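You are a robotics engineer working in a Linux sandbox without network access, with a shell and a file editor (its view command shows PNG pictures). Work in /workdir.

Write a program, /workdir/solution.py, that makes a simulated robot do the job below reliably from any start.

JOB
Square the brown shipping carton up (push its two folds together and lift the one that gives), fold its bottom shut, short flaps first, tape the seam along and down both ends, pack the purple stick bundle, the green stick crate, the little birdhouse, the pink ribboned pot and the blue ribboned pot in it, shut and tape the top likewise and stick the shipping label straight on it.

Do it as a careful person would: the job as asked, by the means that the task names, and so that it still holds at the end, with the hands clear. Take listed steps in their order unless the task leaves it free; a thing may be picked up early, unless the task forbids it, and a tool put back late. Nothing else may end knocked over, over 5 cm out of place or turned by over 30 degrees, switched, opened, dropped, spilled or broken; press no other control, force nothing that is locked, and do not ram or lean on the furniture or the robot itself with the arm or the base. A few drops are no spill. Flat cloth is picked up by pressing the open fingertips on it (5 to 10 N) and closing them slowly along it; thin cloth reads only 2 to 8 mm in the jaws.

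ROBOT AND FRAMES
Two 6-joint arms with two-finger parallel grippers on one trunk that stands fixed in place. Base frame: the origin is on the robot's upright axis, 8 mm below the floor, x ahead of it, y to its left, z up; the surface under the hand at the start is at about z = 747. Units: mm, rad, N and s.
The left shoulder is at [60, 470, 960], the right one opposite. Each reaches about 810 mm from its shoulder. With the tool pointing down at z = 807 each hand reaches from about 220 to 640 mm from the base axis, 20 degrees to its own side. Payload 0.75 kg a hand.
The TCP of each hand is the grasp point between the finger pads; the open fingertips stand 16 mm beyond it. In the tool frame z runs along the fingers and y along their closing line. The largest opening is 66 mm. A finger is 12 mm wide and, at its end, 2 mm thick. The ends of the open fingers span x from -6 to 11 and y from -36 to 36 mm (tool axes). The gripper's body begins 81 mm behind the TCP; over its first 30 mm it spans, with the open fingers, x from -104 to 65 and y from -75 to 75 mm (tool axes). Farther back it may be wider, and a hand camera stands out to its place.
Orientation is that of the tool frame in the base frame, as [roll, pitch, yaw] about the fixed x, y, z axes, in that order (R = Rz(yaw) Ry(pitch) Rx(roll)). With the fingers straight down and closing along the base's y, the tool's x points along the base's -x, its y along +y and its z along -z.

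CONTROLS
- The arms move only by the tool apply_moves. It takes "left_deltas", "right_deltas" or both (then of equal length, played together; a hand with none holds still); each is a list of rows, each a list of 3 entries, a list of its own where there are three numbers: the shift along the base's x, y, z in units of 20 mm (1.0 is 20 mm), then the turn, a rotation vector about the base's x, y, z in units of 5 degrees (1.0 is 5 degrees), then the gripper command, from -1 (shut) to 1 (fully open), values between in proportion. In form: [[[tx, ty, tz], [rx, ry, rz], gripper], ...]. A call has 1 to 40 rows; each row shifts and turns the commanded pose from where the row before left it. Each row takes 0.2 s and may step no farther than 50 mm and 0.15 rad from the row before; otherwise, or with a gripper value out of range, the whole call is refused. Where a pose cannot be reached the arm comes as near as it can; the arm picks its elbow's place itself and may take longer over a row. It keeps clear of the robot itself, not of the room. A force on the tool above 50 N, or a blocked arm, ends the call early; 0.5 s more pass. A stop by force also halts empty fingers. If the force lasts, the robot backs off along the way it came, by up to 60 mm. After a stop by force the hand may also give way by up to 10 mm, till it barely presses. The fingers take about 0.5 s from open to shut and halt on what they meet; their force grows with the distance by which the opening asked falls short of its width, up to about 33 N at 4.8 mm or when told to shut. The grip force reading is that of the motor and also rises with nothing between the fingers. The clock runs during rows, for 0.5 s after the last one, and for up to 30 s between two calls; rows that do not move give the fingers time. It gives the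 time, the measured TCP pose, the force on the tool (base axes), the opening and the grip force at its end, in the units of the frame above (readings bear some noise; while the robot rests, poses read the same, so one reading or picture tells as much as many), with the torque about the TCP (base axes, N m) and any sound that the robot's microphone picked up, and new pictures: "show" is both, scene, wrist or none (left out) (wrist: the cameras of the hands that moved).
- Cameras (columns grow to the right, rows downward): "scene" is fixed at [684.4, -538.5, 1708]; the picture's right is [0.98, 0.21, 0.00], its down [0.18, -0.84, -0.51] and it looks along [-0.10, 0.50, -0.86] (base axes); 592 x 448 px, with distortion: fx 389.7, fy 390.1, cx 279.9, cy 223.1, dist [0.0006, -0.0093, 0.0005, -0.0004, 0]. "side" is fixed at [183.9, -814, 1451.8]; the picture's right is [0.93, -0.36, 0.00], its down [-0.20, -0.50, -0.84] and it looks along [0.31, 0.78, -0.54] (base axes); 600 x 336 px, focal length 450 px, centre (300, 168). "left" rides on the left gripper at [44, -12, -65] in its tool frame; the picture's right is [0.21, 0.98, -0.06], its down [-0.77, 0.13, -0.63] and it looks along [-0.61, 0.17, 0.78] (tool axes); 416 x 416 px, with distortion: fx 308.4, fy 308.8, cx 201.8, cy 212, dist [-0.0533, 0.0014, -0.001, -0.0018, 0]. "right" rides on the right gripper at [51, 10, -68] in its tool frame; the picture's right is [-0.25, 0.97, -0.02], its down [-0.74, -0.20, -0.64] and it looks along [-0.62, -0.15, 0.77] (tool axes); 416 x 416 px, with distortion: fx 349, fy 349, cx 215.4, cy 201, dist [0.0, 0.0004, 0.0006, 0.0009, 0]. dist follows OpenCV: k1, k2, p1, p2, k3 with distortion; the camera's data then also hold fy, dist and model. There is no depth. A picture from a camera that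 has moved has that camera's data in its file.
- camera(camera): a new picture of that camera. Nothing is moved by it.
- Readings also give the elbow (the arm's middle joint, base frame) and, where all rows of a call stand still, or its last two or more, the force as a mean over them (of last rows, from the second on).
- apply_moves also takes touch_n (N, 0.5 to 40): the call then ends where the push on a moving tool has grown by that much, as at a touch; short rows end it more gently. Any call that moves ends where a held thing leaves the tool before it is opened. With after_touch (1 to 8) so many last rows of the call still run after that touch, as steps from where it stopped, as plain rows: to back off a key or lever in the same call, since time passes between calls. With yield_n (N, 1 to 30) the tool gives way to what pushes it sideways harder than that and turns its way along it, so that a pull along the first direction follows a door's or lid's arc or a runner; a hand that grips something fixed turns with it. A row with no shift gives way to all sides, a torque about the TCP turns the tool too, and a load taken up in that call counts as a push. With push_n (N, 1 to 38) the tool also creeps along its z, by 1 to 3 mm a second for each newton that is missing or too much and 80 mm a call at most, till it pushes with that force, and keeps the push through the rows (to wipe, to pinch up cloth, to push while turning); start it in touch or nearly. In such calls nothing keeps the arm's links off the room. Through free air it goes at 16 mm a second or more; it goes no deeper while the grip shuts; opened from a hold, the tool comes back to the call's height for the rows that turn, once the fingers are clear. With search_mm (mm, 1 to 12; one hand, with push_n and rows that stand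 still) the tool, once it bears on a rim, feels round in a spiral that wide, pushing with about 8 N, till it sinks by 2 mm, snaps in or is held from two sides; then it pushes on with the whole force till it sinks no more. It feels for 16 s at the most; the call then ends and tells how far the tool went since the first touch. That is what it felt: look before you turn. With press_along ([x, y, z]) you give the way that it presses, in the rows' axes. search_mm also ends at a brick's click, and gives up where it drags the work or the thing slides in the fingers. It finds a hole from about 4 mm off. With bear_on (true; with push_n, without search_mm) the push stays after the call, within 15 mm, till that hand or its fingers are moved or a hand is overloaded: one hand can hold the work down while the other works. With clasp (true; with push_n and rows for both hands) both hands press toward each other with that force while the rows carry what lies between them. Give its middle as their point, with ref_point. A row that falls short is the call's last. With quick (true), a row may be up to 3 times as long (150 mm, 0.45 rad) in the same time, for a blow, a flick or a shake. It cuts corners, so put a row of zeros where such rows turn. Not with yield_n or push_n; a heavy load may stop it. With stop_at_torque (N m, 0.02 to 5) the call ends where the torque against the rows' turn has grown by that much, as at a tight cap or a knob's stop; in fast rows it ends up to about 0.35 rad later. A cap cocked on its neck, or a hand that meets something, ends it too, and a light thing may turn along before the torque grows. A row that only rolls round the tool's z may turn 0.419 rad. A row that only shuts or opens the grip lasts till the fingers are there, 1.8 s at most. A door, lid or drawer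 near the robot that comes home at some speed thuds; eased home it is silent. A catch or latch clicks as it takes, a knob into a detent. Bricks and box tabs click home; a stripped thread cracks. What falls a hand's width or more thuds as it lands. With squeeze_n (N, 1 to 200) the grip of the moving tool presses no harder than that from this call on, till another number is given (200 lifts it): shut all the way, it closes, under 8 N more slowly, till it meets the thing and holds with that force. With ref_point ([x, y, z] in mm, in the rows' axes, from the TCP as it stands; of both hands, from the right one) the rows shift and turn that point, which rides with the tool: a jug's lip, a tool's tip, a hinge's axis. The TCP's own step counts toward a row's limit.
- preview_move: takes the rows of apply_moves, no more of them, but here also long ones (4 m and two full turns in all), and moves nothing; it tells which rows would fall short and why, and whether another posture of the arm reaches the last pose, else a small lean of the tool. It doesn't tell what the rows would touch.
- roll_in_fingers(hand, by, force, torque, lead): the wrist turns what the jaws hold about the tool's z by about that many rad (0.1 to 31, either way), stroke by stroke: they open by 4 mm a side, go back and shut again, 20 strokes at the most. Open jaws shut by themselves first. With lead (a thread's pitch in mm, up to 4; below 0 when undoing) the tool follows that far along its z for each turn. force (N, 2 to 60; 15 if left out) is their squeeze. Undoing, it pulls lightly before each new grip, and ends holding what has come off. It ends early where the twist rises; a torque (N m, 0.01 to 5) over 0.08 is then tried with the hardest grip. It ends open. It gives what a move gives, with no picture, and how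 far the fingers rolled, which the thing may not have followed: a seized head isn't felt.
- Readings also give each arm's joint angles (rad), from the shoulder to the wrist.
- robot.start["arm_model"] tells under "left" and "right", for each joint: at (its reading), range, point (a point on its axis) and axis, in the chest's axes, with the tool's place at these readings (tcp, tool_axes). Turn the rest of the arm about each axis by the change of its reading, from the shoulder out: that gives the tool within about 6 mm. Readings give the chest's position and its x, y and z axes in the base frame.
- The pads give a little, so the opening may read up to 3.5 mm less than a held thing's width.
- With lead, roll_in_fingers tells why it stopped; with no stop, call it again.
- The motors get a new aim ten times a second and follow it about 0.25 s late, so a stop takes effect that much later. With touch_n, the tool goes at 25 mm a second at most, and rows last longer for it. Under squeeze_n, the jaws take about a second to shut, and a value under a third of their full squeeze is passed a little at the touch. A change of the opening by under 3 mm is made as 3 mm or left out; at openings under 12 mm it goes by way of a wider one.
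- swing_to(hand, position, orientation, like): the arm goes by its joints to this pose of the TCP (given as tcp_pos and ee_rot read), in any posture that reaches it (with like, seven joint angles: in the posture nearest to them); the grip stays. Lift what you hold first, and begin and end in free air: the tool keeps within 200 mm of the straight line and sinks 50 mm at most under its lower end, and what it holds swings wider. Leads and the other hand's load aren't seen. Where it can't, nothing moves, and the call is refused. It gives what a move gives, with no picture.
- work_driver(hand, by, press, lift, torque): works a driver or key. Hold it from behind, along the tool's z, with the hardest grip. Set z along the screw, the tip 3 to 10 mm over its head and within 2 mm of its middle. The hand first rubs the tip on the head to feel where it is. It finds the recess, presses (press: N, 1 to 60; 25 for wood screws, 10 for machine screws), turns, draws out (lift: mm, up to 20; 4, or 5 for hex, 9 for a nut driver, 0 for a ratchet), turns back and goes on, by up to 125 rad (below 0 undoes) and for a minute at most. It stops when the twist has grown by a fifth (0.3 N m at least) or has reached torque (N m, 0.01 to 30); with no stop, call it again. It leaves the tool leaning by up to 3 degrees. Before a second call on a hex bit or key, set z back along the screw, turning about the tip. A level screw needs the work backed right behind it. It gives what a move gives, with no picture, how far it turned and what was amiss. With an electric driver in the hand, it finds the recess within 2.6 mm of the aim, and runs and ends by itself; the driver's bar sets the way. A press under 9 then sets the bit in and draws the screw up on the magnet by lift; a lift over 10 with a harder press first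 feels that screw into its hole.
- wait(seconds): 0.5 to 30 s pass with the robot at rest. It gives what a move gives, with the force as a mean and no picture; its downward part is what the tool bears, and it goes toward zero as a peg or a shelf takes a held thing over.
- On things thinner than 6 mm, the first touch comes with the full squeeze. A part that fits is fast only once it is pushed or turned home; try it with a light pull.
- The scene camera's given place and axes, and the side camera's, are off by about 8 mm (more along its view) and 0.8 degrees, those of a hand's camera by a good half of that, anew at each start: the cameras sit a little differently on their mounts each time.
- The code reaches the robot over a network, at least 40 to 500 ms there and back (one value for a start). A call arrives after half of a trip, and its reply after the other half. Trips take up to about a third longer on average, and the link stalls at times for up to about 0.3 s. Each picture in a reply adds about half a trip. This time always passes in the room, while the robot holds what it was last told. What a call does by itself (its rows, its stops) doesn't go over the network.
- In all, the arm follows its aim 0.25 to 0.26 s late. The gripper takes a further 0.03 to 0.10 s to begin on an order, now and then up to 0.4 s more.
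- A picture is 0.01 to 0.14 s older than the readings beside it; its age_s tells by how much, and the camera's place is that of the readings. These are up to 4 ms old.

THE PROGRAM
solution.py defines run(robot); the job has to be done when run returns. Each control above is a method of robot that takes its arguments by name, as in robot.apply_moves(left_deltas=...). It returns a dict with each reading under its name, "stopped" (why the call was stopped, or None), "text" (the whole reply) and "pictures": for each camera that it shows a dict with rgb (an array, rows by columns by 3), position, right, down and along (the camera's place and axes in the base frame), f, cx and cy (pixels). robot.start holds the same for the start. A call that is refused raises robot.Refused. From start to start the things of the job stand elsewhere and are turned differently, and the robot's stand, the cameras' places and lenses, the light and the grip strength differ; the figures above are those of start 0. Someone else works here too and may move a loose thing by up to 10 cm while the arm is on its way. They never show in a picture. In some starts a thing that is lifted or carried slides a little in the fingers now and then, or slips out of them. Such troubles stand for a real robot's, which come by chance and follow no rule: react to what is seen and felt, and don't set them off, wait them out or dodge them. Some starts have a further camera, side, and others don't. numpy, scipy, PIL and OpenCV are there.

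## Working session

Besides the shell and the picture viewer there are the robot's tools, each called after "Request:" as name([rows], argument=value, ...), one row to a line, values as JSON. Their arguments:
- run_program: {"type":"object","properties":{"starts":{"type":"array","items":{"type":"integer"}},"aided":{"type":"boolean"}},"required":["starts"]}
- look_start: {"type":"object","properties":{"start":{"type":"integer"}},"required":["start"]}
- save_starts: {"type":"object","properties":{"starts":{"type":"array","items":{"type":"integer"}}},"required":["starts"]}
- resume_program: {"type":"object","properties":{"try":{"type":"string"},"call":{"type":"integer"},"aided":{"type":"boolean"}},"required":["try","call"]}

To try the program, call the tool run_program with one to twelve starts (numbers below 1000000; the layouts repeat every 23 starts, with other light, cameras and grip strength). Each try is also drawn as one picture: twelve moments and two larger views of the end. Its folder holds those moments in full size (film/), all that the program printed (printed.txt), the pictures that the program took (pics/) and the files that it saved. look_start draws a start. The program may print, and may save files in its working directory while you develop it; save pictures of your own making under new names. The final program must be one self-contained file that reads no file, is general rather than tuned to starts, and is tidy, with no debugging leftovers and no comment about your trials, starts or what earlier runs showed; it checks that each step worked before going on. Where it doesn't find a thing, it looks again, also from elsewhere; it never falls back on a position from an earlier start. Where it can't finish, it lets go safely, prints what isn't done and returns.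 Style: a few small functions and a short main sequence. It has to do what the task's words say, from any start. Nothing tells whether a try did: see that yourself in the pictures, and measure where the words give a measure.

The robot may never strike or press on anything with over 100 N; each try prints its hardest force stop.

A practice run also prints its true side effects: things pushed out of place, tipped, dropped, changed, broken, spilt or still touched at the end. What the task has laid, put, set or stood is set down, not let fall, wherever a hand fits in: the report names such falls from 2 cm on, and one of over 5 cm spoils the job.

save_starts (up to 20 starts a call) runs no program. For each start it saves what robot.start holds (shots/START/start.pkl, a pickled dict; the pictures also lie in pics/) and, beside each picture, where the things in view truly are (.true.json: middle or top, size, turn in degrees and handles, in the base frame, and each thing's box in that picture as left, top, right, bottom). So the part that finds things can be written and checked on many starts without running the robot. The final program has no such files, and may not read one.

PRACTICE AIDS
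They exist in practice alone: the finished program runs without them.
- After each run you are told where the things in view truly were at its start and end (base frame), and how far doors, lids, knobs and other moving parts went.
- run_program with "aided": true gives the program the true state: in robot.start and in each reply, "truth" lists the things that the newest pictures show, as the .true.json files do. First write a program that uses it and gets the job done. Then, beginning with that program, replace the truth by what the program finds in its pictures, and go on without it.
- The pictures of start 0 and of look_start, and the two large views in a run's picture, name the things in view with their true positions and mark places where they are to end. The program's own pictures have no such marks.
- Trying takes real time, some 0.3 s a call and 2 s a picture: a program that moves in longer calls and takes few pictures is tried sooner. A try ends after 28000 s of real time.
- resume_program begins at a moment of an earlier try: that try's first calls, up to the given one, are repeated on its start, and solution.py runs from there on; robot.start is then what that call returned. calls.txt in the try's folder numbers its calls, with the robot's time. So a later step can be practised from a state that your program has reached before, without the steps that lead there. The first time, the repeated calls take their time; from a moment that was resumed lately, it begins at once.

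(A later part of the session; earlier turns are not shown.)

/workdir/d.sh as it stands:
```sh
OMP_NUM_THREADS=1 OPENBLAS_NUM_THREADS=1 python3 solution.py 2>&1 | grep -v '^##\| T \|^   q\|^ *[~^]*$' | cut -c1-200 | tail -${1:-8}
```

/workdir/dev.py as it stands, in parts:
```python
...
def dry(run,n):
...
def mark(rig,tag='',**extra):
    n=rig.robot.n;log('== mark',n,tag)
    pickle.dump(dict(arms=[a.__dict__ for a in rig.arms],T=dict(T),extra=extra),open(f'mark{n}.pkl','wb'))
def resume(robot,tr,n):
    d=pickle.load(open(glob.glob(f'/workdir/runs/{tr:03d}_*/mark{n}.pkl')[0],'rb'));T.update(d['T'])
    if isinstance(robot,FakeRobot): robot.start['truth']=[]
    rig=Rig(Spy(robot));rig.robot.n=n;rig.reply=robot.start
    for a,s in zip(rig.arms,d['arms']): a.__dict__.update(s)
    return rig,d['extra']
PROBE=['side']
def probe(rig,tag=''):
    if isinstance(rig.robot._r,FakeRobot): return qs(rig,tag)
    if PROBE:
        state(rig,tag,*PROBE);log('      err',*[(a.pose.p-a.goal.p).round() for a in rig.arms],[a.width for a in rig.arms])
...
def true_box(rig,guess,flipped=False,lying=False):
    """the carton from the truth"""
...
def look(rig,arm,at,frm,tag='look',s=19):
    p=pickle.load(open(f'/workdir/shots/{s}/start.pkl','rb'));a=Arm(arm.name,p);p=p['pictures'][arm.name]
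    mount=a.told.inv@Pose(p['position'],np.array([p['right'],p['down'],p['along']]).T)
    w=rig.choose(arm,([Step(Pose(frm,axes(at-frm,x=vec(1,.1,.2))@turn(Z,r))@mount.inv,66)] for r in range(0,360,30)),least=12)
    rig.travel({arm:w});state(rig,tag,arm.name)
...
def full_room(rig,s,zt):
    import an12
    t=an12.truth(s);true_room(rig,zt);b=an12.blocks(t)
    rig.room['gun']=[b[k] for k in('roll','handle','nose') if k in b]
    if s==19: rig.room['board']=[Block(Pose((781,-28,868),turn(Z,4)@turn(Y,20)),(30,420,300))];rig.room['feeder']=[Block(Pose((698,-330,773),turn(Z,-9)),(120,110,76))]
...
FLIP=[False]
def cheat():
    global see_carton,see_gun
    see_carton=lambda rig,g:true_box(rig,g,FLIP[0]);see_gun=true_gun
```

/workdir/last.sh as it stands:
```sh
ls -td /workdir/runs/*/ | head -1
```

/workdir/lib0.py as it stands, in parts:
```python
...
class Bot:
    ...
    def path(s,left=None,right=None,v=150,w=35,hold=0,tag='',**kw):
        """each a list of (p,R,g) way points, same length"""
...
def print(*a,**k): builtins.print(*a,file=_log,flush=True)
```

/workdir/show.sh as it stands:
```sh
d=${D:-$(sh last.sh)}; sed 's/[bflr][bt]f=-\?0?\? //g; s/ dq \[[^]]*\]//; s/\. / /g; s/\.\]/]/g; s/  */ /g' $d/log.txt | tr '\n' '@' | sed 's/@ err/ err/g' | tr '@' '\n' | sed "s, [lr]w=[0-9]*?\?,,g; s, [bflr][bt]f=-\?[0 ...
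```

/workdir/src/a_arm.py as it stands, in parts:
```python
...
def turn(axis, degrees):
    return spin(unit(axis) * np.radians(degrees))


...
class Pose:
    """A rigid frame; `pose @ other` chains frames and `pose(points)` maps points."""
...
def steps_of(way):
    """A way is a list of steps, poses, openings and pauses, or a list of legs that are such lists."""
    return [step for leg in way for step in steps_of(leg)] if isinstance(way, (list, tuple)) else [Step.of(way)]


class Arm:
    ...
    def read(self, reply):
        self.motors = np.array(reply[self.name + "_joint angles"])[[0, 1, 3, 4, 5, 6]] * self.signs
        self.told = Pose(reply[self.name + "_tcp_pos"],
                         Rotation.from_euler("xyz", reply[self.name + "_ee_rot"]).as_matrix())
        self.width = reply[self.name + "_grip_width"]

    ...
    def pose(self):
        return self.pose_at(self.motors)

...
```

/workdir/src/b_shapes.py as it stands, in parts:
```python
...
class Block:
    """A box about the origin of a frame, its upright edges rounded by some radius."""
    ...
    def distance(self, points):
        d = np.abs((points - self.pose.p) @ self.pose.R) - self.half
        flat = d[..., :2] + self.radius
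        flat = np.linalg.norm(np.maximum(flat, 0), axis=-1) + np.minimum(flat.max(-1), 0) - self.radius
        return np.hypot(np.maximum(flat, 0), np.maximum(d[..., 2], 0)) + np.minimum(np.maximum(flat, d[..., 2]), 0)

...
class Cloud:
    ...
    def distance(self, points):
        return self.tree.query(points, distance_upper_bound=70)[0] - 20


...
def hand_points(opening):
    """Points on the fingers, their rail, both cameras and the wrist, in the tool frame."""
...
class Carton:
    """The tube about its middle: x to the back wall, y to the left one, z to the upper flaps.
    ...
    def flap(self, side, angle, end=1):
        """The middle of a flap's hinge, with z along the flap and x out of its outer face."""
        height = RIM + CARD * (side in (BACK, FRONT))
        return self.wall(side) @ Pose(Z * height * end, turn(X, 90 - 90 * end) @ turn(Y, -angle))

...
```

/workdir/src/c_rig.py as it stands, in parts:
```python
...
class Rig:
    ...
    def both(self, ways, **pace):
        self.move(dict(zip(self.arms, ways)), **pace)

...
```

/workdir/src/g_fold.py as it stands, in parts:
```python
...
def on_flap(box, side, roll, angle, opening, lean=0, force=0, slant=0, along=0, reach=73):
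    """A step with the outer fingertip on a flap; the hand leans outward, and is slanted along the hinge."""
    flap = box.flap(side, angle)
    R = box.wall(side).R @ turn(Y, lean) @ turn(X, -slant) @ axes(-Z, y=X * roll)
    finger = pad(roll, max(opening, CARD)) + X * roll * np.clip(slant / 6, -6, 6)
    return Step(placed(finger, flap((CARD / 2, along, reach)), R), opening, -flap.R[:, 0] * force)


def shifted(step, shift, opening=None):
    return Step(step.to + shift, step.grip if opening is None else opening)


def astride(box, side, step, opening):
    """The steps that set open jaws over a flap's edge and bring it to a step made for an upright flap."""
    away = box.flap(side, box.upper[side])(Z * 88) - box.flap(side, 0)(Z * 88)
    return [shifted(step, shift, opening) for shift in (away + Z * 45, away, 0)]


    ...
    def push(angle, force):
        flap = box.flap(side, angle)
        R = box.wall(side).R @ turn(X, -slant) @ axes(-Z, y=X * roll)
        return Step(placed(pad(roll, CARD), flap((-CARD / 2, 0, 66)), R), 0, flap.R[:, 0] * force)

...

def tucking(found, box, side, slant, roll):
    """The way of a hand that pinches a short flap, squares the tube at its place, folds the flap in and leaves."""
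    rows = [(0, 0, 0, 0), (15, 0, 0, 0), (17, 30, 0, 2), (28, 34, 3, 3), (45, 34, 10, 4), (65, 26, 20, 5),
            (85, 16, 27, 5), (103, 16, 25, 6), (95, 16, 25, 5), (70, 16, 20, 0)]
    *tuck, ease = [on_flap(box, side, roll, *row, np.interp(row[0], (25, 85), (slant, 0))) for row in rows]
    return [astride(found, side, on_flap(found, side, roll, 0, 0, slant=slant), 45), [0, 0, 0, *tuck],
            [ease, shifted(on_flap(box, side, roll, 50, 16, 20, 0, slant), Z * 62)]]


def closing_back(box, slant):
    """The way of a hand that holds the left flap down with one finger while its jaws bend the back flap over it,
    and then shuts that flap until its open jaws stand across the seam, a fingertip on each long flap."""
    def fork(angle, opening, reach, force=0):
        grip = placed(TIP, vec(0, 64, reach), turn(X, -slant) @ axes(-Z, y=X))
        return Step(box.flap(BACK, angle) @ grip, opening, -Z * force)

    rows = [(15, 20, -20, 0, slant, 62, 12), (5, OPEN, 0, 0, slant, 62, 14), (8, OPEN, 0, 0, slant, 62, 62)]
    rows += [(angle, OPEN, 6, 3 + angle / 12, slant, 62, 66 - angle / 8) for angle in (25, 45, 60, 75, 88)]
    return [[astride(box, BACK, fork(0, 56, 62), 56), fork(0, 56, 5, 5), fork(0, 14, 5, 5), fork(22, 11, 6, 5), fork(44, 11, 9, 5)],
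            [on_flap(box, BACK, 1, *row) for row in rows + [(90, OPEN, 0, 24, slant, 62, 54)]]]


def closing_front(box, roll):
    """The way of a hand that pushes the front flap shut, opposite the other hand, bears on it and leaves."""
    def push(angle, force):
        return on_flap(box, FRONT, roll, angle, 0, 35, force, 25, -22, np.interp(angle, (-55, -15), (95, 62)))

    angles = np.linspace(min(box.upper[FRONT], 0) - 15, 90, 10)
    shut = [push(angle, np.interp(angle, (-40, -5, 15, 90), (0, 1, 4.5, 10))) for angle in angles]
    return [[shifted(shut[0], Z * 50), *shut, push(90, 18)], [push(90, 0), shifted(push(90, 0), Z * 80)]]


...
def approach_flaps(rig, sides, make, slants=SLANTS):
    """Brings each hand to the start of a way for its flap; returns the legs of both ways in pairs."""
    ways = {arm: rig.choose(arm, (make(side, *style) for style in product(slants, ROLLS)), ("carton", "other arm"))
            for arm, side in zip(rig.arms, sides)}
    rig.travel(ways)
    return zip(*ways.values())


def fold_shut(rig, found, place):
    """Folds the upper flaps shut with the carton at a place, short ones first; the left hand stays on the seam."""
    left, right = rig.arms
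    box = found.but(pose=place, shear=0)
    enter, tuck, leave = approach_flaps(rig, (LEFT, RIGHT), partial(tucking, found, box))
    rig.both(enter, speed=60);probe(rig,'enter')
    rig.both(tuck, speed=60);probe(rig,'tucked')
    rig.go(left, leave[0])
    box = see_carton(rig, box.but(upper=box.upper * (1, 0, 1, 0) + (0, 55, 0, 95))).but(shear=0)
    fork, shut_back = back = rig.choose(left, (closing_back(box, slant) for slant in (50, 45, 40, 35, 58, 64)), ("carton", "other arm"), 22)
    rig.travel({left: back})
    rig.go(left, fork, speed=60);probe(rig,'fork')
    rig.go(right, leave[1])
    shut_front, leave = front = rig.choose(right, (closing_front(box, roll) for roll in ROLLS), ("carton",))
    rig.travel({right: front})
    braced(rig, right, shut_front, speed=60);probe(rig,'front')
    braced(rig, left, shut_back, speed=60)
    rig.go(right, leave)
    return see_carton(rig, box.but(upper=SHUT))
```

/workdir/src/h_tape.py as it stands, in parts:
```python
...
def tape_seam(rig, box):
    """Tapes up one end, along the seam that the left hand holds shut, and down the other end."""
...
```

View /workdir/tmp/m.png

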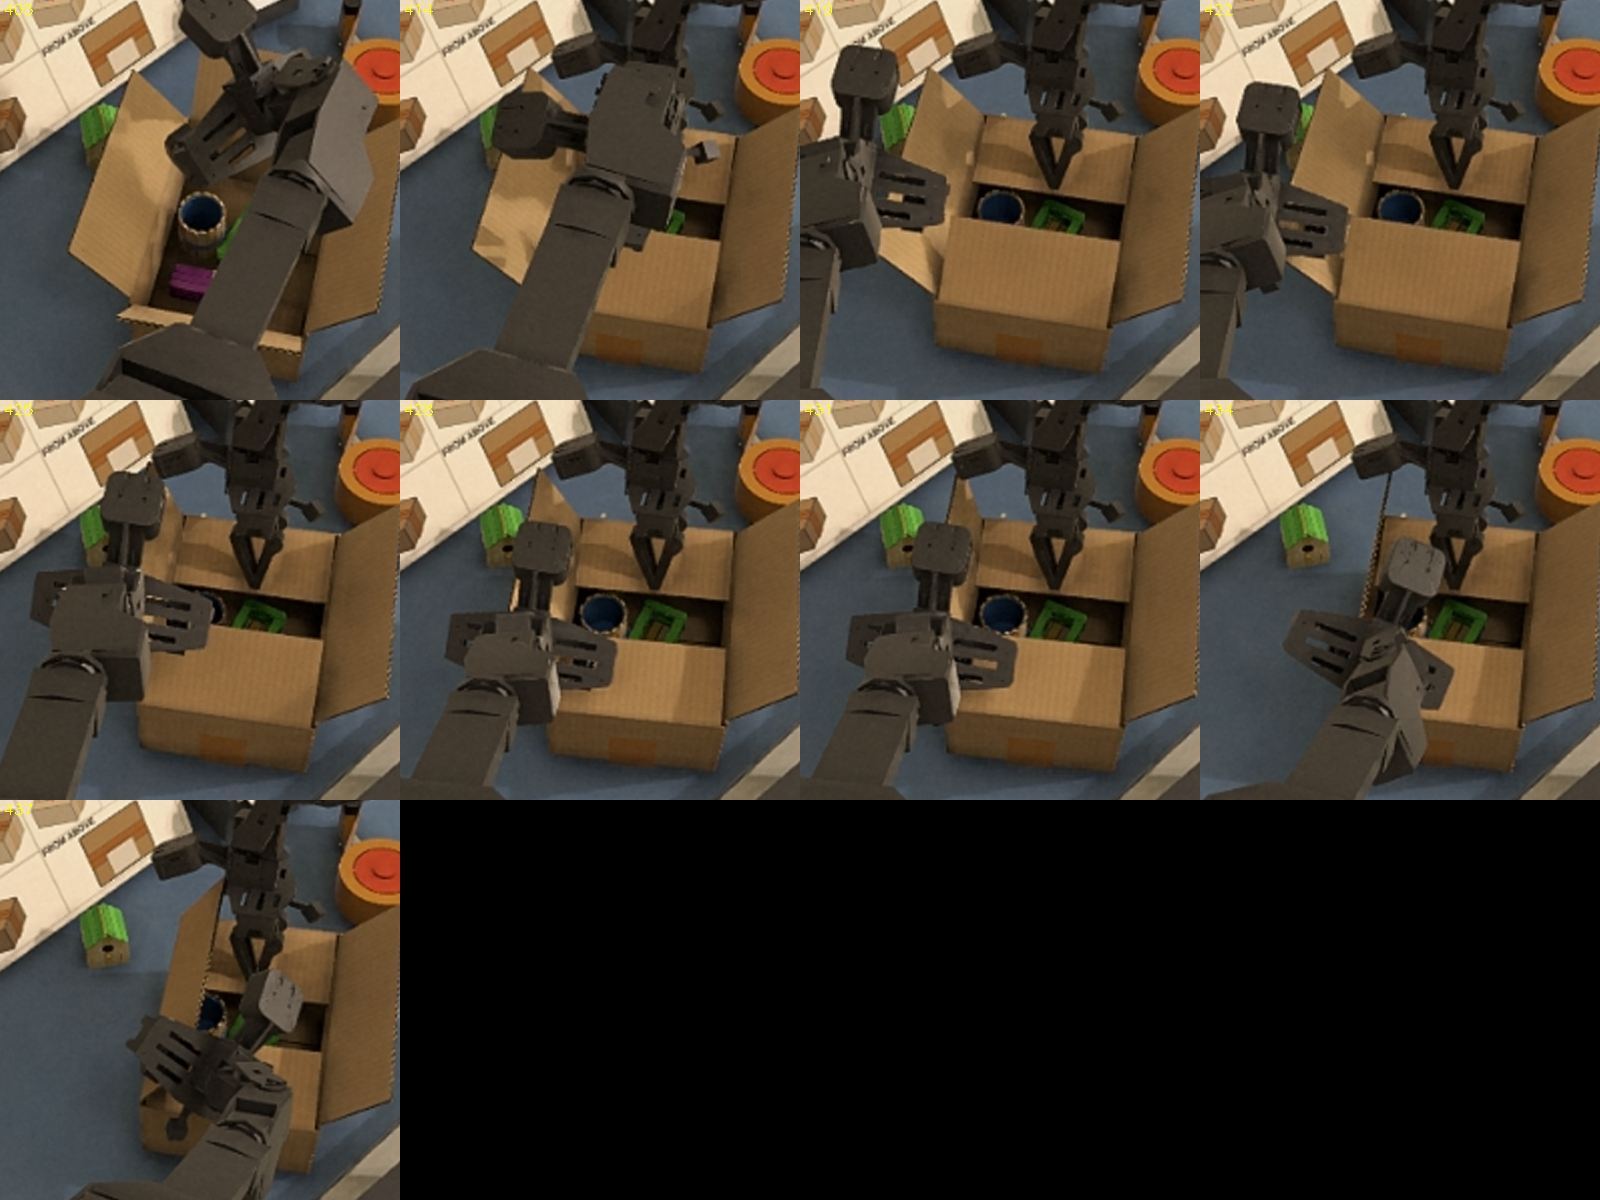

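```bash
cd /workdir && python3 - <<'E'
s=open('src/g_fold.py').read()
s=s.replace('''def tucking(''','''def gathering(box, side, slant, roll):
    """The way of a hand that stands a spread flap upright again."""
    upright = on_flap(box, side, roll, 0, 0, slant=slant)
    return [[astride(box, side, upright, 45), on_flap(box, side, roll, 19, 45, 0, 3, slant)],
            [shifted(upright, 0, 45), shifted(upright, Z * 50, 45)]]


def tucking(''')
s=s.replace('''astride(box, BACK, fork(0, 56, 62), 56), fork(0, 56, 5, 5), fork(0, 14, 5, 5), fork(22, 11, 6, 5), fork(44, 11, 9, 5)]''','''fork(0, 56, 108), fork(0, 56, 50), fork(0, 56, 5, 5), fork(0, 14, 5, 5), fork(22, 11, 6, 5), fork(44, 11, 9, 5)]''')
s=s.replace("np.interp(angle, (-55, -15), (95, 62)))","62)").replace('''    angles = np.linspace(min(box.upper[FRONT], 0) - 15, 90, 10)
    shut = [push(angle, np.interp(angle, (-40, -5, 15, 90), (0, 1, 4.5, 10))) for angle in angles]
''','''    shut = [push(angle, np.interp(angle, (-5, 15, 90), (0, 4.5, 10))) for angle in np.linspace(box.upper[FRONT] - 17, 90, 8)]
''')
open('src/g_fold.py','w').write(s)
E
cat > solution.py <<'E'
import sys; sys.path.insert(0,'/workdir')
from dev import *
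PROBE[:]=['side'];cheat();FLIP[0]=True
@halting
def run(robot):
    rig,e=resume(robot,64,404);L,R=rig.arms;zt=735;full_room(rig,19,zt);box=true_box(rig,e['box'],True)
    for leg in approach_flaps(rig,(BACK,FRONT),partial(gathering,box),(30,40,20)): rig.both(leg,speed=70);probe(rig,'gather')
    box=true_box(rig,box.but(upper=(0,-38,0,-38)),True)
    box=fold_shut(rig,box,Pose((400,-45,zt+52),turn(Z,38)));mark(rig,box=box)
    if box.upper.min()<80: return
    tape_seam(rig,box);box=true_box(rig,box,True);mark(rig,box=box)
    B=box.pose@Pose(Z*LID)
    look(rig,R,B((0,-110,-20)),B((-50,-240,110)));look(rig,L,B((0,110,-20)),B((30,250,100)))
if __name__=='__main__': dry(run,19)
E
sh d.sh
```

```text
== mark 420 
tape leeway [29, 30, 30, 3]
== mark 446 
```

Request:
resume_program(try="064_start19", call=404, aided=true)

```text
start 19: the program ran to its end; ended at 537 s after 23 calls; force stops 1, the hardest at 50 N; side effects: pc carton left top is still touched; pc carton right top is still touched; picture: runs/067_start19/film.png
truly, at the start (base frame, mm): brown shipping carton middle [426.0, 81.0, 737.0], turned -95.0 degrees; purple stick bundle middle [285.0, 307.0, 747.0], turned -72.0 degrees; brown shipping carton inside top [381.0, 85.0, 824.0], turned -95.0 degrees; green stick crate middle [371.0, 316.0, 751.0], turned -141.0 degrees; little birdhouse middle [620.0, -34.0, 766.0], turned -118.0 degrees; pink ribboned pot middle [599.0, 199.0, 766.0], turned 133.0 degrees; blue ribboned pot middle [535.0, 296.0, 766.0], turned -168.0 degrees; shipping label middle [673.0, -326.0, 811.0], turned -99.0 degrees; brown shipping carton back wall middle [411.0, -88.0, 747.0], turned to 178.0 degrees (shut 90.0, open 0.0); brown shipping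 carton back bottom flap middle [318.0, -80.0, 747.0], turned to 0.0 degrees (shut 90.0, open 0.0); brown shipping carton back top flap middle [505.0, -96.0, 747.0], turned to 0.0 degrees (shut 90.0, open 0.0); red tape gun middle [426.0, -342.0, 764.0], turned 0.0 degrees; brown shipping carton front bottom flap middle [332.0, 89.0, 737.0], turned to 0.0 degrees (shut 90.0, open 0.0); brown shipping carton front top flap middle [519.0, 74.0, 737.0], turned to 0.0 degrees (shut 90.0, open 0.0); brown shipping carton left wall middle [428.0, 116.0, 744.0], turned to 2.0 degrees (shut 90.0, open 0.0); brown shipping carton left bottom flap middle [339.0, 124.0, 744.0], turned to 0.0 degrees (shut 90.0, open 0.0)
truly, at the end (base frame, mm): brown shipping carton middle [491.0, -16.0, 789.0], turned -49.0 degrees; purple stick bundle middle [411.0, -43.0, 755.0], turned -143.0 degrees; green stick crate middle [435.0, -98.0, 759.0], turned -64.0 degrees; little birdhouse middle [620.0, -34.0, 766.0], turned -118.0 degrees; blue ribboned pot middle [477.0, -59.0, 773.0], turned -49.0 degrees; shipping label middle [673.0, -326.0, 811.0], turned -99.0 degrees; brown shipping carton left top flap middle [348.0, 18.0, 880.0], turned to 2.1 degrees (shut 90.0, open 0.0); brown shipping carton right top flap middle [505.0, -165.0, 878.0], turned to 2.1 degrees (shut 90.0, open 0.0); brown shipping carton left wall middle [347.0, 20.0, 790.0], turned to 89.1 degrees (shut 90.0, open 0.0); brown shipping carton right wall middle [505.0, -166.0, 788.0], turned to 89.1 degrees (shut 90.0, open 0.0); brown shipping carton back top flap middle [364.0, -129.0, 883.0], turned to 3.7 degrees (shut 90.0, open 0.0); brown shipping carton front top flap middle [491.0, -17.0, 883.0], turned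 to 1.9 degrees (shut 90.0, open 0.0); brown shipping carton left bottom flap middle [375.0, -13.0, 743.0], turned to 89.8 degrees (shut 90.0, open 0.0); brown shipping carton right bottom flap middle [476.0, -133.0, 741.0], turned to 89.8 degrees (shut 90.0, open 0.0); brown shipping carton back wall middle [361.0, -130.0, 789.0], turned to 90.9 degrees (shut 90.0, open 0.0); brown shipping carton back bottom flap middle [393.0, -102.0, 739.0], turned to 90.1 degrees (shut 90.0, open 0.0)
truly, parts that move: brown shipping carton back wall turns from 90 (shut) to 0 (open) degrees: 178 at the start, 90.9 to 178 on the way, 90.9 at the end; brown shipping carton back bottom flap turns from 90 (shut) to 0 (open) degrees: 0 at the start, 0 to 90.1 on the way, 90.1 at the end; brown shipping carton back top flap turns from 90 (shut) to 0 (open) degrees: 0 at the start, -40.2 to 20.1 on the way, 3.7 at the end; brown shipping carton front bottom flap turns from 90 (shut) to 0 (open) degrees: 0 at the start, 0 to 90.1 on the way, 90.1 at the end; brown shipping carton front top flap turns from 90 (shut) to 0 (open) degrees: 0 at the start, -41.8 to 18.8 on the way, 1.9 at the end; brown shipping carton left wall turns from 90 (shut) to 0 (open) degrees: 2 at the start, 2 to 89.1 on the way, 89.1 at the end; brown shipping carton left bottom flap turns from 90 (shut) to 0 (open) degrees: 0 at the start, 0 to 89.8 on the way, 89.8 at the end; brown shipping carton left top flap turns from 90 (shut) to 0 (open) degrees: -37.4 at the start, -37.4 to 2.1 on the way, 2.1 at the end
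```

```bash
cd /workdir && sh show.sh | sed 's/ .bf=[0-9]*?\?//g'
```

```text
 box moved [ 0 -0 0] res 1.0 yaw 35 [392 -37.5 787 ] shear -1 [-41.8 -37.4 -40.2 -39.3]
## 414 gather [461, 14, 788] -54.0 90 btf=20 ftf=19 ltf=-37 rtf=-39 bw=91 err [-1 -2 6] [ 2 -0 1] [45.9, 45.2]
## 416 gather [461, 13, 788] -54.0 90 btf=4 ltf=-37 rtf=-39 bw=91 err [-0 0 2] [-0 1 0] [45.2, 44.9]
 box moved [-1.1 -1.3 0.5] res 1.0 yaw 36 [390.9 -38.8 787 ] shear -1 [ 1.9 -37.4 3.7 -39.3]
## 426 enter [460, 15, 788] -54.0 90 btf=4 ltf=-15 rtf=-16 bw=91? err [0 1 1] [ 2 -2 6] [45.5, 45.2]
!! STOP call 427 stopped in row 15 (right hand): the force on the tool passed its limit at 50 N (the readings are from after th
HALT Halt() [16, 9, 97, 59, 43, 25, 31]
```

View /workdir/tmp/m.png

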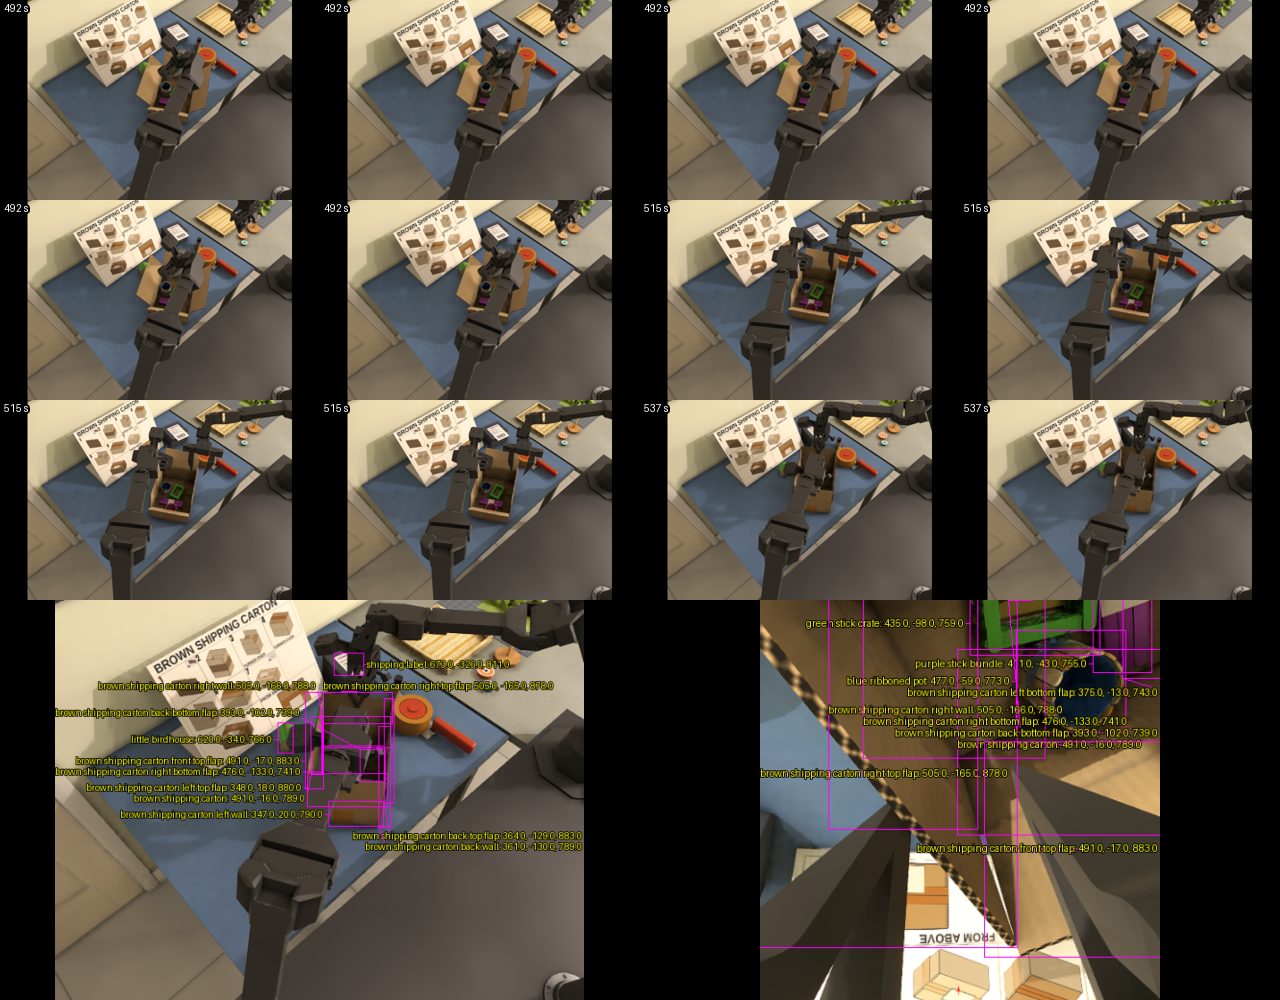

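```bash
cd /workdir && sed -i 's/on_flap(box, side, roll, 19, 45, 0, 3, slant)/on_flap(box, side, roll, 8, 45, 0, 3, slant)/; s/stands a spread flap upright again\./stands a spread flap up again, leaning out just enough for its neighbours./' src/g_fold.py && sh d.sh
```

```text
== mark 420 
tape leeway [29, 30, 30, 3]
== mark 446 
```

Request:
resume_program(try="064_start19", call=404, aided=true)

```text
start 19: the program ran to its end; ended at 564 s after 30 calls; force stops 1, the hardest at 50 N; side effects: pc carton left top is still touched; pc carton back top is still touched; pc carton front top is still touched; picture: runs/068_start19/film.png
truly, at the start (base frame, mm): brown shipping carton middle [426.0, 81.0, 737.0], turned -95.0 degrees; purple stick bundle middle [285.0, 307.0, 747.0], turned -72.0 degrees; brown shipping carton inside top [381.0, 85.0, 824.0], turned -95.0 degrees; green stick crate middle [371.0, 316.0, 751.0], turned -141.0 degrees; little birdhouse middle [620.0, -34.0, 766.0], turned -118.0 degrees; pink ribboned pot middle [599.0, 199.0, 766.0], turned 133.0 degrees; blue ribboned pot middle [535.0, 296.0, 766.0], turned -168.0 degrees; shipping label middle [673.0, -326.0, 811.0], turned -99.0 degrees; brown shipping carton back wall middle [411.0, -88.0, 747.0], turned to 178.0 degrees (shut 90.0, open 0.0); brown shipping carton back bottom flap middle [318.0, -80.0, 747.0], turned to 0.0 degrees (shut 90.0, open 0.0); brown shipping carton back top flap middle [505.0, -96.0, 747.0], turned to 0.0 degrees (shut 90.0, open 0.0); red tape gun middle [426.0, -342.0, 764.0], turned 0.0 degrees; brown shipping carton front bottom flap middle [332.0, 89.0, 737.0], turned to 0.0 degrees (shut 90.0, open 0.0);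 brown shipping carton front top flap middle [519.0, 74.0, 737.0], turned to 0.0 degrees (shut 90.0, open 0.0); brown shipping carton left wall middle [428.0, 116.0, 744.0], turned to 2.0 degrees (shut 90.0, open 0.0); brown shipping carton left bottom flap middle [339.0, 124.0, 744.0], turned to 0.0 degrees (shut 90.0, open 0.0)
truly, at the end (base frame, mm): brown shipping carton middle [485.0, 36.0, 788.0], turned -46.0 degrees; green stick crate middle [433.0, -48.0, 758.0], turned -63.0 degrees; little birdhouse middle [620.0, -34.0, 766.0], turned -118.0 degrees; blue ribboned pot middle [473.0, -8.0, 772.0], turned -46.0 degrees; shipping label middle [673.0, -326.0, 811.0], turned -99.0 degrees; brown shipping carton back top flap middle [383.0, -64.0, 868.0], turned to 46.1 degrees (shut 90.0, open 0.0); brown shipping carton front top flap middle [466.0, 17.0, 873.0], turned to 37.4 degrees (shut 90.0, open 0.0); brown shipping carton left top flap middle [369.0, 32.0, 833.0], turned to 92.2 degrees (shut 90.0, open 0.0); brown shipping carton left wall middle [338.0, 63.0, 788.0], turned to 89.6 degrees (shut 90.0, open 0.0); brown shipping carton back wall middle [360.0, -85.0, 788.0], turned to 90.4 degrees (shut 90.0, open 0.0); brown shipping carton right top flap middle [477.0, -82.0, 837.0], turned to 87.3 degrees (shut 90.0, open 0.0); brown shipping carton back bottom flap middle [392.0, -55.0, 737.0], turned to 90.0 degrees (shut 90.0, open 0.0); brown shipping carton right bottom flap middle [477.0, -82.0, 741.0], turned to 89.7 degrees (shut 90.0, open 0.0); red tape gun middle [425.0, -351.0, 764.0], turned 2.0 degrees; carton leaflet middle [781.0, -28.0, 868.0], turned -86.0 degrees
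truly, parts that move: brown shipping carton back wall turns from 90 (shut) to 0 (open) degrees: 178 at the start, 90.4 to 178 on the way, 90.4 at the end; brown shipping carton back bottom flap turns from 90 (shut) to 0 (open) degrees: 0 at the start, 0 to 90.1 on the way, 90 at the end; brown shipping carton back top flap turns from 90 (shut) to 0 (open) degrees: 0 at the start, -40.2 to 46.1 on the way, 46.1 at the end; brown shipping carton front bottom flap turns from 90 (shut) to 0 (open) degrees: 0 at the start, 0 to 90.1 on the way, 90.1 at the end; brown shipping carton front top flap turns from 90 (shut) to 0 (open) degrees: 0 at the start, -41.8 to 37.4 on the way, 37.4 at the end; brown shipping carton left wall turns from 90 (shut) to 0 (open) degrees: 2 at the start, 2 to 89.6 on the way, 89.6 at the end; brown shipping carton left bottom flap turns from 90 (shut) to 0 (open) degrees: 0 at the start, 0 to 89.8 on the way, 89.8 at the end; brown shipping carton left top flap turns from 90 (shut) to 0 (open) degrees: -37.4 at the start, -37.4 to 96.1 on the way, 92.2 at the end
```

```bash
cd /workdir && sh show.sh | sed 's/ .bf=[0-9]*?\?//g'
```

```text
 box moved [ 0 -0 0] res 1.0 yaw 35 [392 -37.5 787 ] shear -1 [-41.8 -37.4 -40.2 -39.3]
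## 414 gather [465, 15, 788] -55.0 90 btf=5 ftf=13 ltf=-37 rtf=-39 bw=91 err [-2 -3 6] [1 0 3] [45.5, 45.2]
## 416 gather [466, 16, 788] -55.0 90 btf=-12 ftf=-4 ltf=-37 rtf=-39 bw=91 err [1 1 2] [0 1 0] [45.2, 44.9]
 box moved [ 3.5 2 -0.2] res 1.0 yaw 35 [395.6 -35.5 787 ] shear -1 [ -3.8 -37.4 -12.1 -39.3]
## 423 enter [465, 17, 788] -55.0 90 btf=-12 ftf=-4 ltf=-16 rtf=-16 bw=91? err [-2 1 -0] [ 3 -2 2] [45.5, 45.2]
## 425 tucked [467, 9, 788] -53.0 90 btf=-12 ftf=-4 ltf=96 rtf=98 bw=91? err [-0 -0 1] [-2 -1 -3] [15.8, 15.2]
 box moved [-2 0.7 -1.3] res 1.0 yaw 37 [398 -44.3 787 ] shear -1 [ -3.8 49.9 -12.2 97.1]
## 431 fork [465, 11, 788] -52.0 90 btf=-12 ftf=37 ltf=93 rtf=97 bw=91 err [ 1 0 -1] [-3 1 -2] [11.2, 15.2]
!! STOP call 434 stopped in row 21 (right hand): the force on the tool passed its limit at 50 N (the readings are from after th
HALT Halt() [16, 9, 106, 80, 43, 25, 31]
```

View /workdir/tmp/m.png

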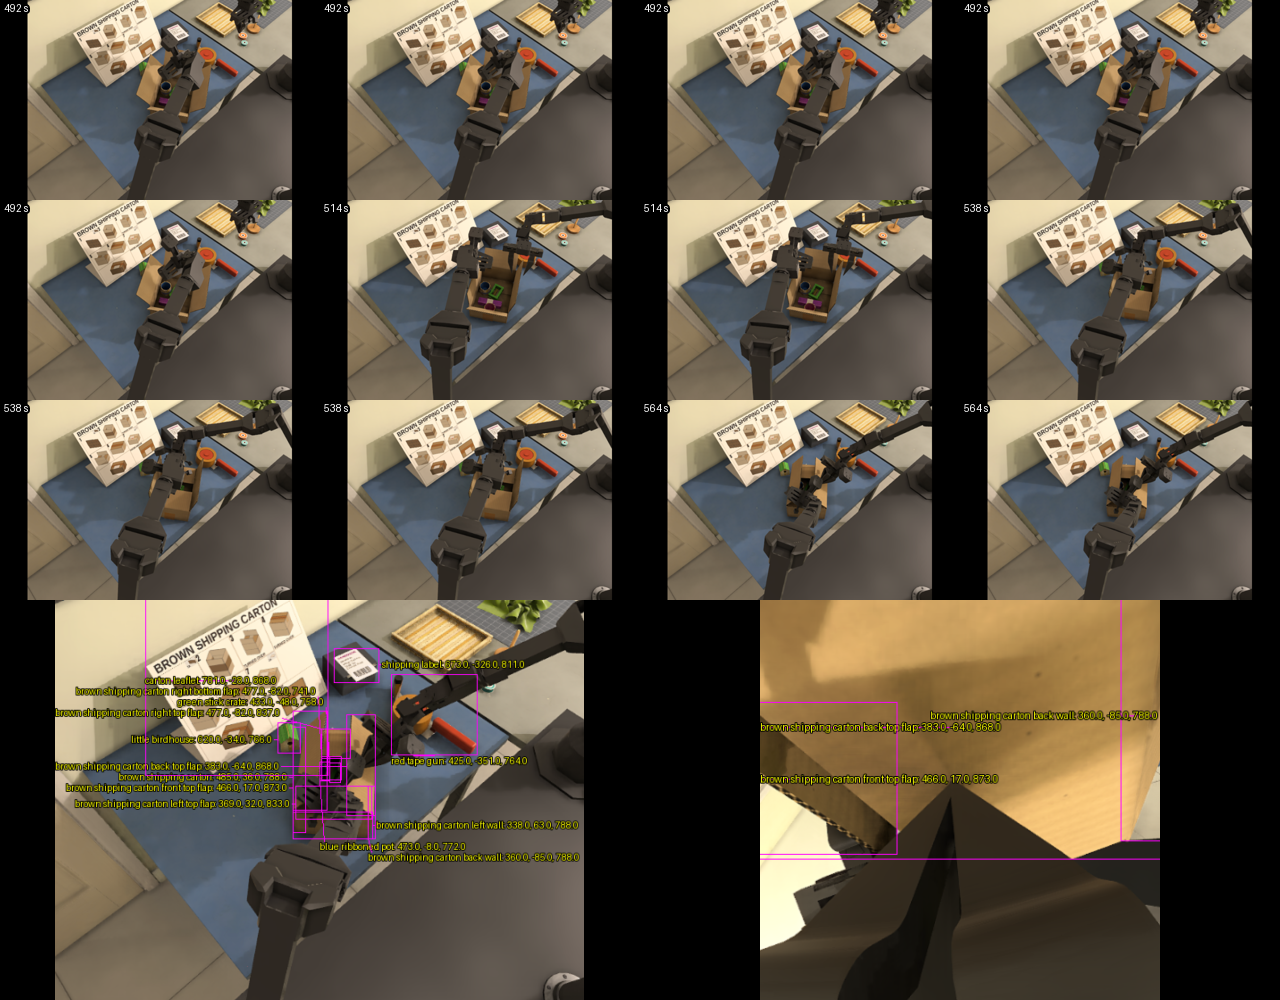

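```bash
cd /workdir && cat > tmp/t.py <<'E'
import sys; sys.path.insert(0,'/workdir')
from dev import *
box=Carton(Pose())
for s in(35,42,46,50,58,64):
    w=closing_back(box,s);P=w[0][-1].to(hand_points(11))
    fl=[Block(box.flap(FRONT,a)@Pose((0,0,44)),(3.5,240,88)).distance(P).min() for a in range(0,91,10)]
    R=[min(cKDTree(st.to(hand_points(0))).query(P)[0].min() for st in steps_of(closing_front(box,r))) for r in ROLLS]
    R2=[min(cKDTree(closing_front(box,r)[0][-1].to(hand_points(0))).query(st.to(hand_points(int(st.grip))))[0].min() for st in w[1]) for r in ROLLS]
    body=[Block(Pose(),(177,247,100)).distance(st.to(hand_points(int(st.grip))[:77])).min() for st in steps_of(w)]
    print(s,np.round(fl),'R',np.round(R),np.round(R2),'body',np.round(min(body)))
E
python3 tmp/t.py
```

```text
35 [34. 27. 13.  6.  7. -2.  1. -2.  8. 17.] R [14. 14.] [22. 22.] body 14.0
42 [37. 28. 20. 16. 14. 11.  7.  3.  3. 12.] R [30. 27.] [23. 23.] body 15.0
46 [37. 28. 21. 17. 13. 19. 11.  1.  1. 10.] R [39. 35.] [24. 24.] body 12.0
50 [39. 28. 21. 16. 12. 19. 16.  7.  7. 10.] R [51. 44.] [24. 24.] body 10.0
58 [41. 28. 21. 15. 17. 18. 24. 16. 17. 17.] R [70. 65.] [26. 26.] body 13.0
64 [44. 30. 20. 20. 19. 27. 30. 20. 20. 23.] R [82. 82.] [27. 27.] body 20.0
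```

```bash
cd /workdir && sed -i 's/for slant in (50, 45, 40, 35, 58, 64)/for slant in (58, 64, 52, 68, 48)/' src/g_fold.py && sh d.sh
```

```text
== mark 421 
tape leeway [29, 30, 30, 3]
== mark 447 
```

Request:
resume_program(try="064_start19", call=404, aided=true)

```text
start 19: the program ran to its end; ended at 688 s after 101 calls; force stops 0; side effects: none; picture: runs/069_start19/film.png
truly, at the start (base frame, mm): brown shipping carton middle [426.0, 81.0, 737.0], turned -95.0 degrees; purple stick bundle middle [285.0, 307.0, 747.0], turned -72.0 degrees; brown shipping carton inside top [381.0, 85.0, 824.0], turned -95.0 degrees; green stick crate middle [371.0, 316.0, 751.0], turned -141.0 degrees; little birdhouse middle [620.0, -34.0, 766.0], turned -118.0 degrees; pink ribboned pot middle [599.0, 199.0, 766.0], turned 133.0 degrees; blue ribboned pot middle [535.0, 296.0, 766.0], turned -168.0 degrees; shipping label middle [673.0, -326.0, 811.0], turned -99.0 degrees; brown shipping carton back wall middle [411.0, -88.0, 747.0], turned to 178.0 degrees (shut 90.0, open 0.0); brown shipping carton back bottom flap middle [318.0, -80.0, 747.0], turned to 0.0 degrees (shut 90.0, open 0.0); brown shipping carton back top flap middle [505.0, -96.0, 747.0], turned to 0.0 degrees (shut 90.0, open 0.0); red tape gun middle [426.0, -342.0, 764.0], turned 0.0 degrees; brown shipping carton front bottom flap middle [332.0, 89.0, 737.0], turned to 0.0 degrees (shut 90.0, open 0.0); brown shipping carton front top flap middle [519.0, 74.0, 737.0], turned to 0.0 degrees (shut 90.0, open 0.0); brown shipping carton left wall middle [428.0, 116.0, 744.0], turned to 2.0 degrees (shut 90.0, open 0.0); brown shipping carton left bottom flap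 middle [339.0, 124.0, 744.0], turned to 0.0 degrees (shut 90.0, open 0.0)
truly, at the end (base frame, mm): brown shipping carton middle [472.0, 13.0, 788.0], turned -48.0 degrees; little birdhouse middle [620.0, -34.0, 766.0], turned -118.0 degrees; shipping label middle [673.0, -326.0, 811.0], turned -99.0 degrees; brown shipping carton right top flap middle [461.0, -105.0, 835.0], turned to 90.0 degrees (shut 90.0, open 0.0); brown shipping carton right wall middle [490.0, -136.0, 788.0], turned to 89.1 degrees (shut 90.0, open 0.0); brown shipping carton left wall middle [326.0, 44.0, 788.0], turned to 89.1 degrees (shut 90.0, open 0.0); brown shipping carton left top flap middle [356.0, 12.0, 835.0], turned to 90.0 degrees (shut 90.0, open 0.0); brown shipping carton back top flap middle [377.0, -77.0, 838.0], turned to 90.2 degrees (shut 90.0, open 0.0); red tape gun middle [426.0, -350.0, 764.0], turned 1.0 degrees; brown shipping carton front top flap middle [440.0, -16.0, 838.0], turned to 90.3 degrees (shut 90.0, open 0.0); brown shipping carton back wall middle [345.0, -106.0, 788.0], turned to 90.9 degrees (shut 90.0, open 0.0); label feeder middle [698.0, -330.0, 773.0], turned -99.0 degrees; carton leaflet middle [781.0, -28.0, 868.0], turned -86.0 degrees; teal satin reel middle [398.0, -612.0, 743.0], turned -121.0 degrees
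truly, parts that move: brown shipping carton back wall turns from 90 (shut) to 0 (open) degrees: 178 at the start, 90.9 to 178 on the way, 90.9 at the end; brown shipping carton back bottom flap turns from 90 (shut) to 0 (open) degrees: 0 at the start, 0 to 90.1 on the way, 90.1 at the end; brown shipping carton back top flap turns from 90 (shut) to 0 (open) degrees: 0 at the start, -40.2 to 90.3 on the way, 90.2 at the end; brown shipping carton front bottom flap turns from 90 (shut) to 0 (open) degrees: 0 at the start, 0 to 90.1 on the way, 90.1 at the end; brown shipping carton front top flap turns from 90 (shut) to 0 (open) degrees: 0 at the start, -41.8 to 90.3 on the way, 90.3 at the end; brown shipping carton left wall turns from 90 (shut) to 0 (open) degrees: 2 at the start, 2 to 89.1 on the way, 89.1 at the end; brown shipping carton left bottom flap turns from 90 (shut) to 0 (open) degrees: 0 at the start, 0 to 89.8 on the way, 89.8 at the end; brown shipping carton left top flap turns from 90 (shut) to 0 (open) degrees: -37.4 at the start, -37.4 to 96.6 on the way, 90 at the end
```

```bash
cd /workdir && sh show.sh | sed 's/ .bf=[0-9]*?\?//g'
```

```text
 box moved [ 0 -0 0] res 1.0 yaw 35 [392 -37.5 787 ] shear -1 [-41.8 -37.4 -40.2 -39.3]
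## 412 gather [465, 15, 788] -55.0 90 btf=6 ftf=12 ltf=-37 rtf=-39 bw=91 err [-2 -3 7] [ 2 -0 3] [45.5, 45.2]
## 414 gather [465, 15, 788] -55.0 90 btf=-11 ftf=-5 ltf=-37 rtf=-39 bw=91 err [1 1 1] [ 1 1 -0] [45.2, 44.9]
 box moved [ 2.5 1.3 -0.3] res 1.0 yaw 35 [394.5 -36.2 787 ] shear -1 [ -4.8 -37.4 -11 -39.3]
## 423 enter [466, 16, 788] -54.0 90 btf=-11 ftf=-5 ltf=-16 rtf=-16 bw=91? err [1 1 1] [ 4 -4 4] [45.5, 45.2]
## 425 tucked [465, 11, 788] -52.0 90 btf=-11 ftf=-5 ltf=97 rtf=96 bw=91? err [-0 0 -0] [-2 -1 -2] [15.2, 15.2]
 box moved [-2 0.5 0.4] res 1.0 yaw 38 [398 -44.5 787 ] shear -1 [ -5.2 50.3 -11 96.3]
## 433 fork [468, 7, 788] -52.0 90 btf=-11 ftf=33 ltf=87 rtf=97 bw=91 err [ 2 -1 8] [-0 -3 -2] [9.6, 15.8]
## 437 front [472, 10, 788] -48.0 90 btf=90 ftf=33 ltf=90 rtf=90 bw=91 err [ 0 -4 9] [ 2 -1 1] [9.9, 0.0]
 box moved [11 -2.3 4 ] res 1.0 yaw 42 [409 -46.8 787 ] shear -1 [90.3 90 90.3 90 ]
== mark 441 
tape leeway [29, 29, 29, 3]
 gun True centre [ 3.1 -2.3 1.5] dip 1 swing -0
 ~ 458 heard: rip, rip
## 459 up [471, 14, 788] -48.0 90 btf=90 ftf=90 ltf=90? rtf=90 bw=91 err [-2 0 3] [-0 2 1] [66.0, 21.8]
 ~ 460 heard: rip, rip, rip, rip, rip, rip
## 461 mid [471, 14, 788] -48.0 90 btf=90 ftf=90 ltf=90? rtf=90 bw=91 err [-2 0 2] [-2 1 1] [66.0, 21.8]
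 ~ 463 heard: rip, rip, rip
## 464 down [471, 14, 788] -48.0 90 btf=90 ftf=90 ltf=90 rtf=90 bw=91 err [2 1 3] [-3 2 1] [66.0, 21.8]
 ~ 465 heard: rip, rip
## 466 down [471, 14, 788] -48.0 90 btf=90 ftf=90 ltf=90? rtf=90 bw=91 err [2 1 3] [-3 2 -0] [66.0, 21.8]
## 468 down [471, 14, 788] -48.0 90 btf=90 ftf=90 ltf=90? rtf=90 bw=91 err [2 1 3] [-5 2 -2] [66.0, 21.8]
## 470 down [471, 14, 788] -48.0 90 btf=90 ftf=90 ltf=90 rtf=90 bw=91 err [2 1 3] [-5 2 -3] [66.0, 21.8]
## 472 down [471, 14, 788] -48.0 90 btf=90 ftf=90 ltf=90 rtf=90 bw=91 err [2 1 3] [-0 -1 -7] [66.0, 21.8]
## 474 down [472, 13, 788] -48.0 90 btf=90 ftf=90 ltf=90 rtf=90 bw=91 err [1 1 3] [ 0 -2 -9] [66.0, 21.8]
 ~ 475 heard: rip, snap, rip
## 476 down [472, 13, 788] -48.0 90 btf=90 ftf=90 ltf=90 rtf=90 bw=91 err [1 1 3] [ 2 -2 -6] [66.0, 21.8]
## 478 down [472, 13, 788] -48.0 90 btf=90 ftf=90 ltf=90 rtf=90 bw=91 err [1 1 3] [-2 -0 -8] [66.0, 21.8]
## 480 down [472, 13, 788] -48.0 90 btf=90 ftf=90 ltf=90 rtf=90 bw=91 err [1 1 3] [-1 1 -3] [66.0, 21.8]
 ~ 481 heard: snap
## 482 down [472, 13, 788] -48.0 90 btf=90 ftf=90 ltf=90 rtf=90 bw=91 err [1 1 3] [-3 1 -5] [66.0, 21.8]
 box moved [-0.6 0.5 -0 ] res 1.0 yaw 42 [408.4 -46.2 787 ] shear -1 [90.3 90 90.2 90 ]
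== mark 494 
## 498 look [472, 13, 788] -48.0 90 btf=90 ftf=90 ltf=90 rtf=90 bw=91
## 505 look [472, 13, 788] -48.0 90 btf=90 ftf=90 ltf=90 rtf=90 bw=91
```

View /workdir/tmp/m.png

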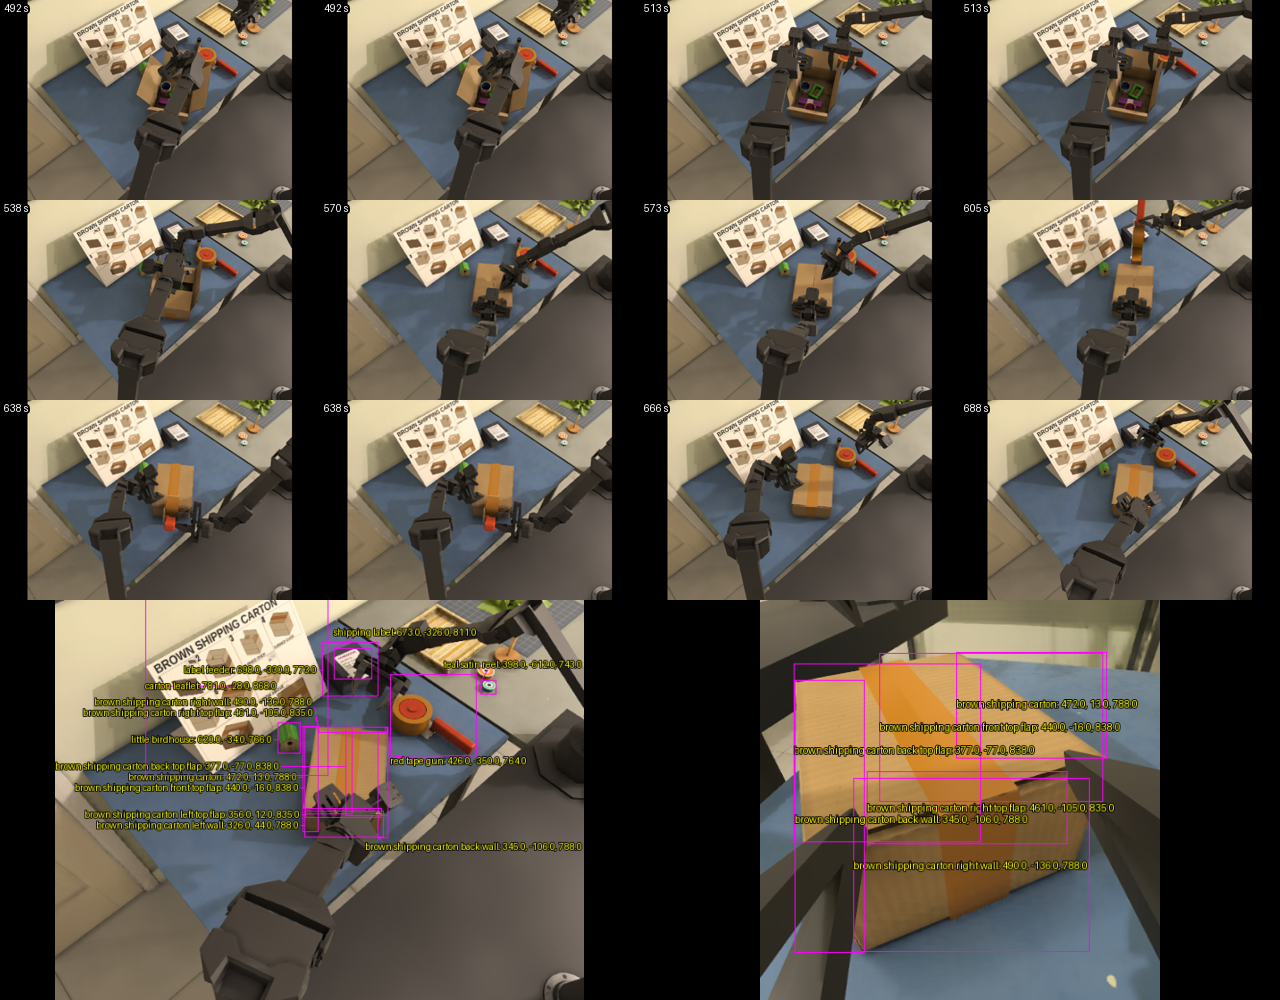

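```bash
cd /workdir && python3 - <<'E'
import pickle,cv2,numpy as np
ims=[cv2.resize(pickle.load(open(f'runs/069_start19/{n}.pkl','rb'))['pic']['rgb'][...,::-1],None,fx=1.6,fy=1.6,interpolation=cv2.INTER_CUBIC) for n in('c498_right','c505_left')]
cv2.imwrite('tmp/m.png',np.hstack(ims))
E
```

```text
(no output)
```

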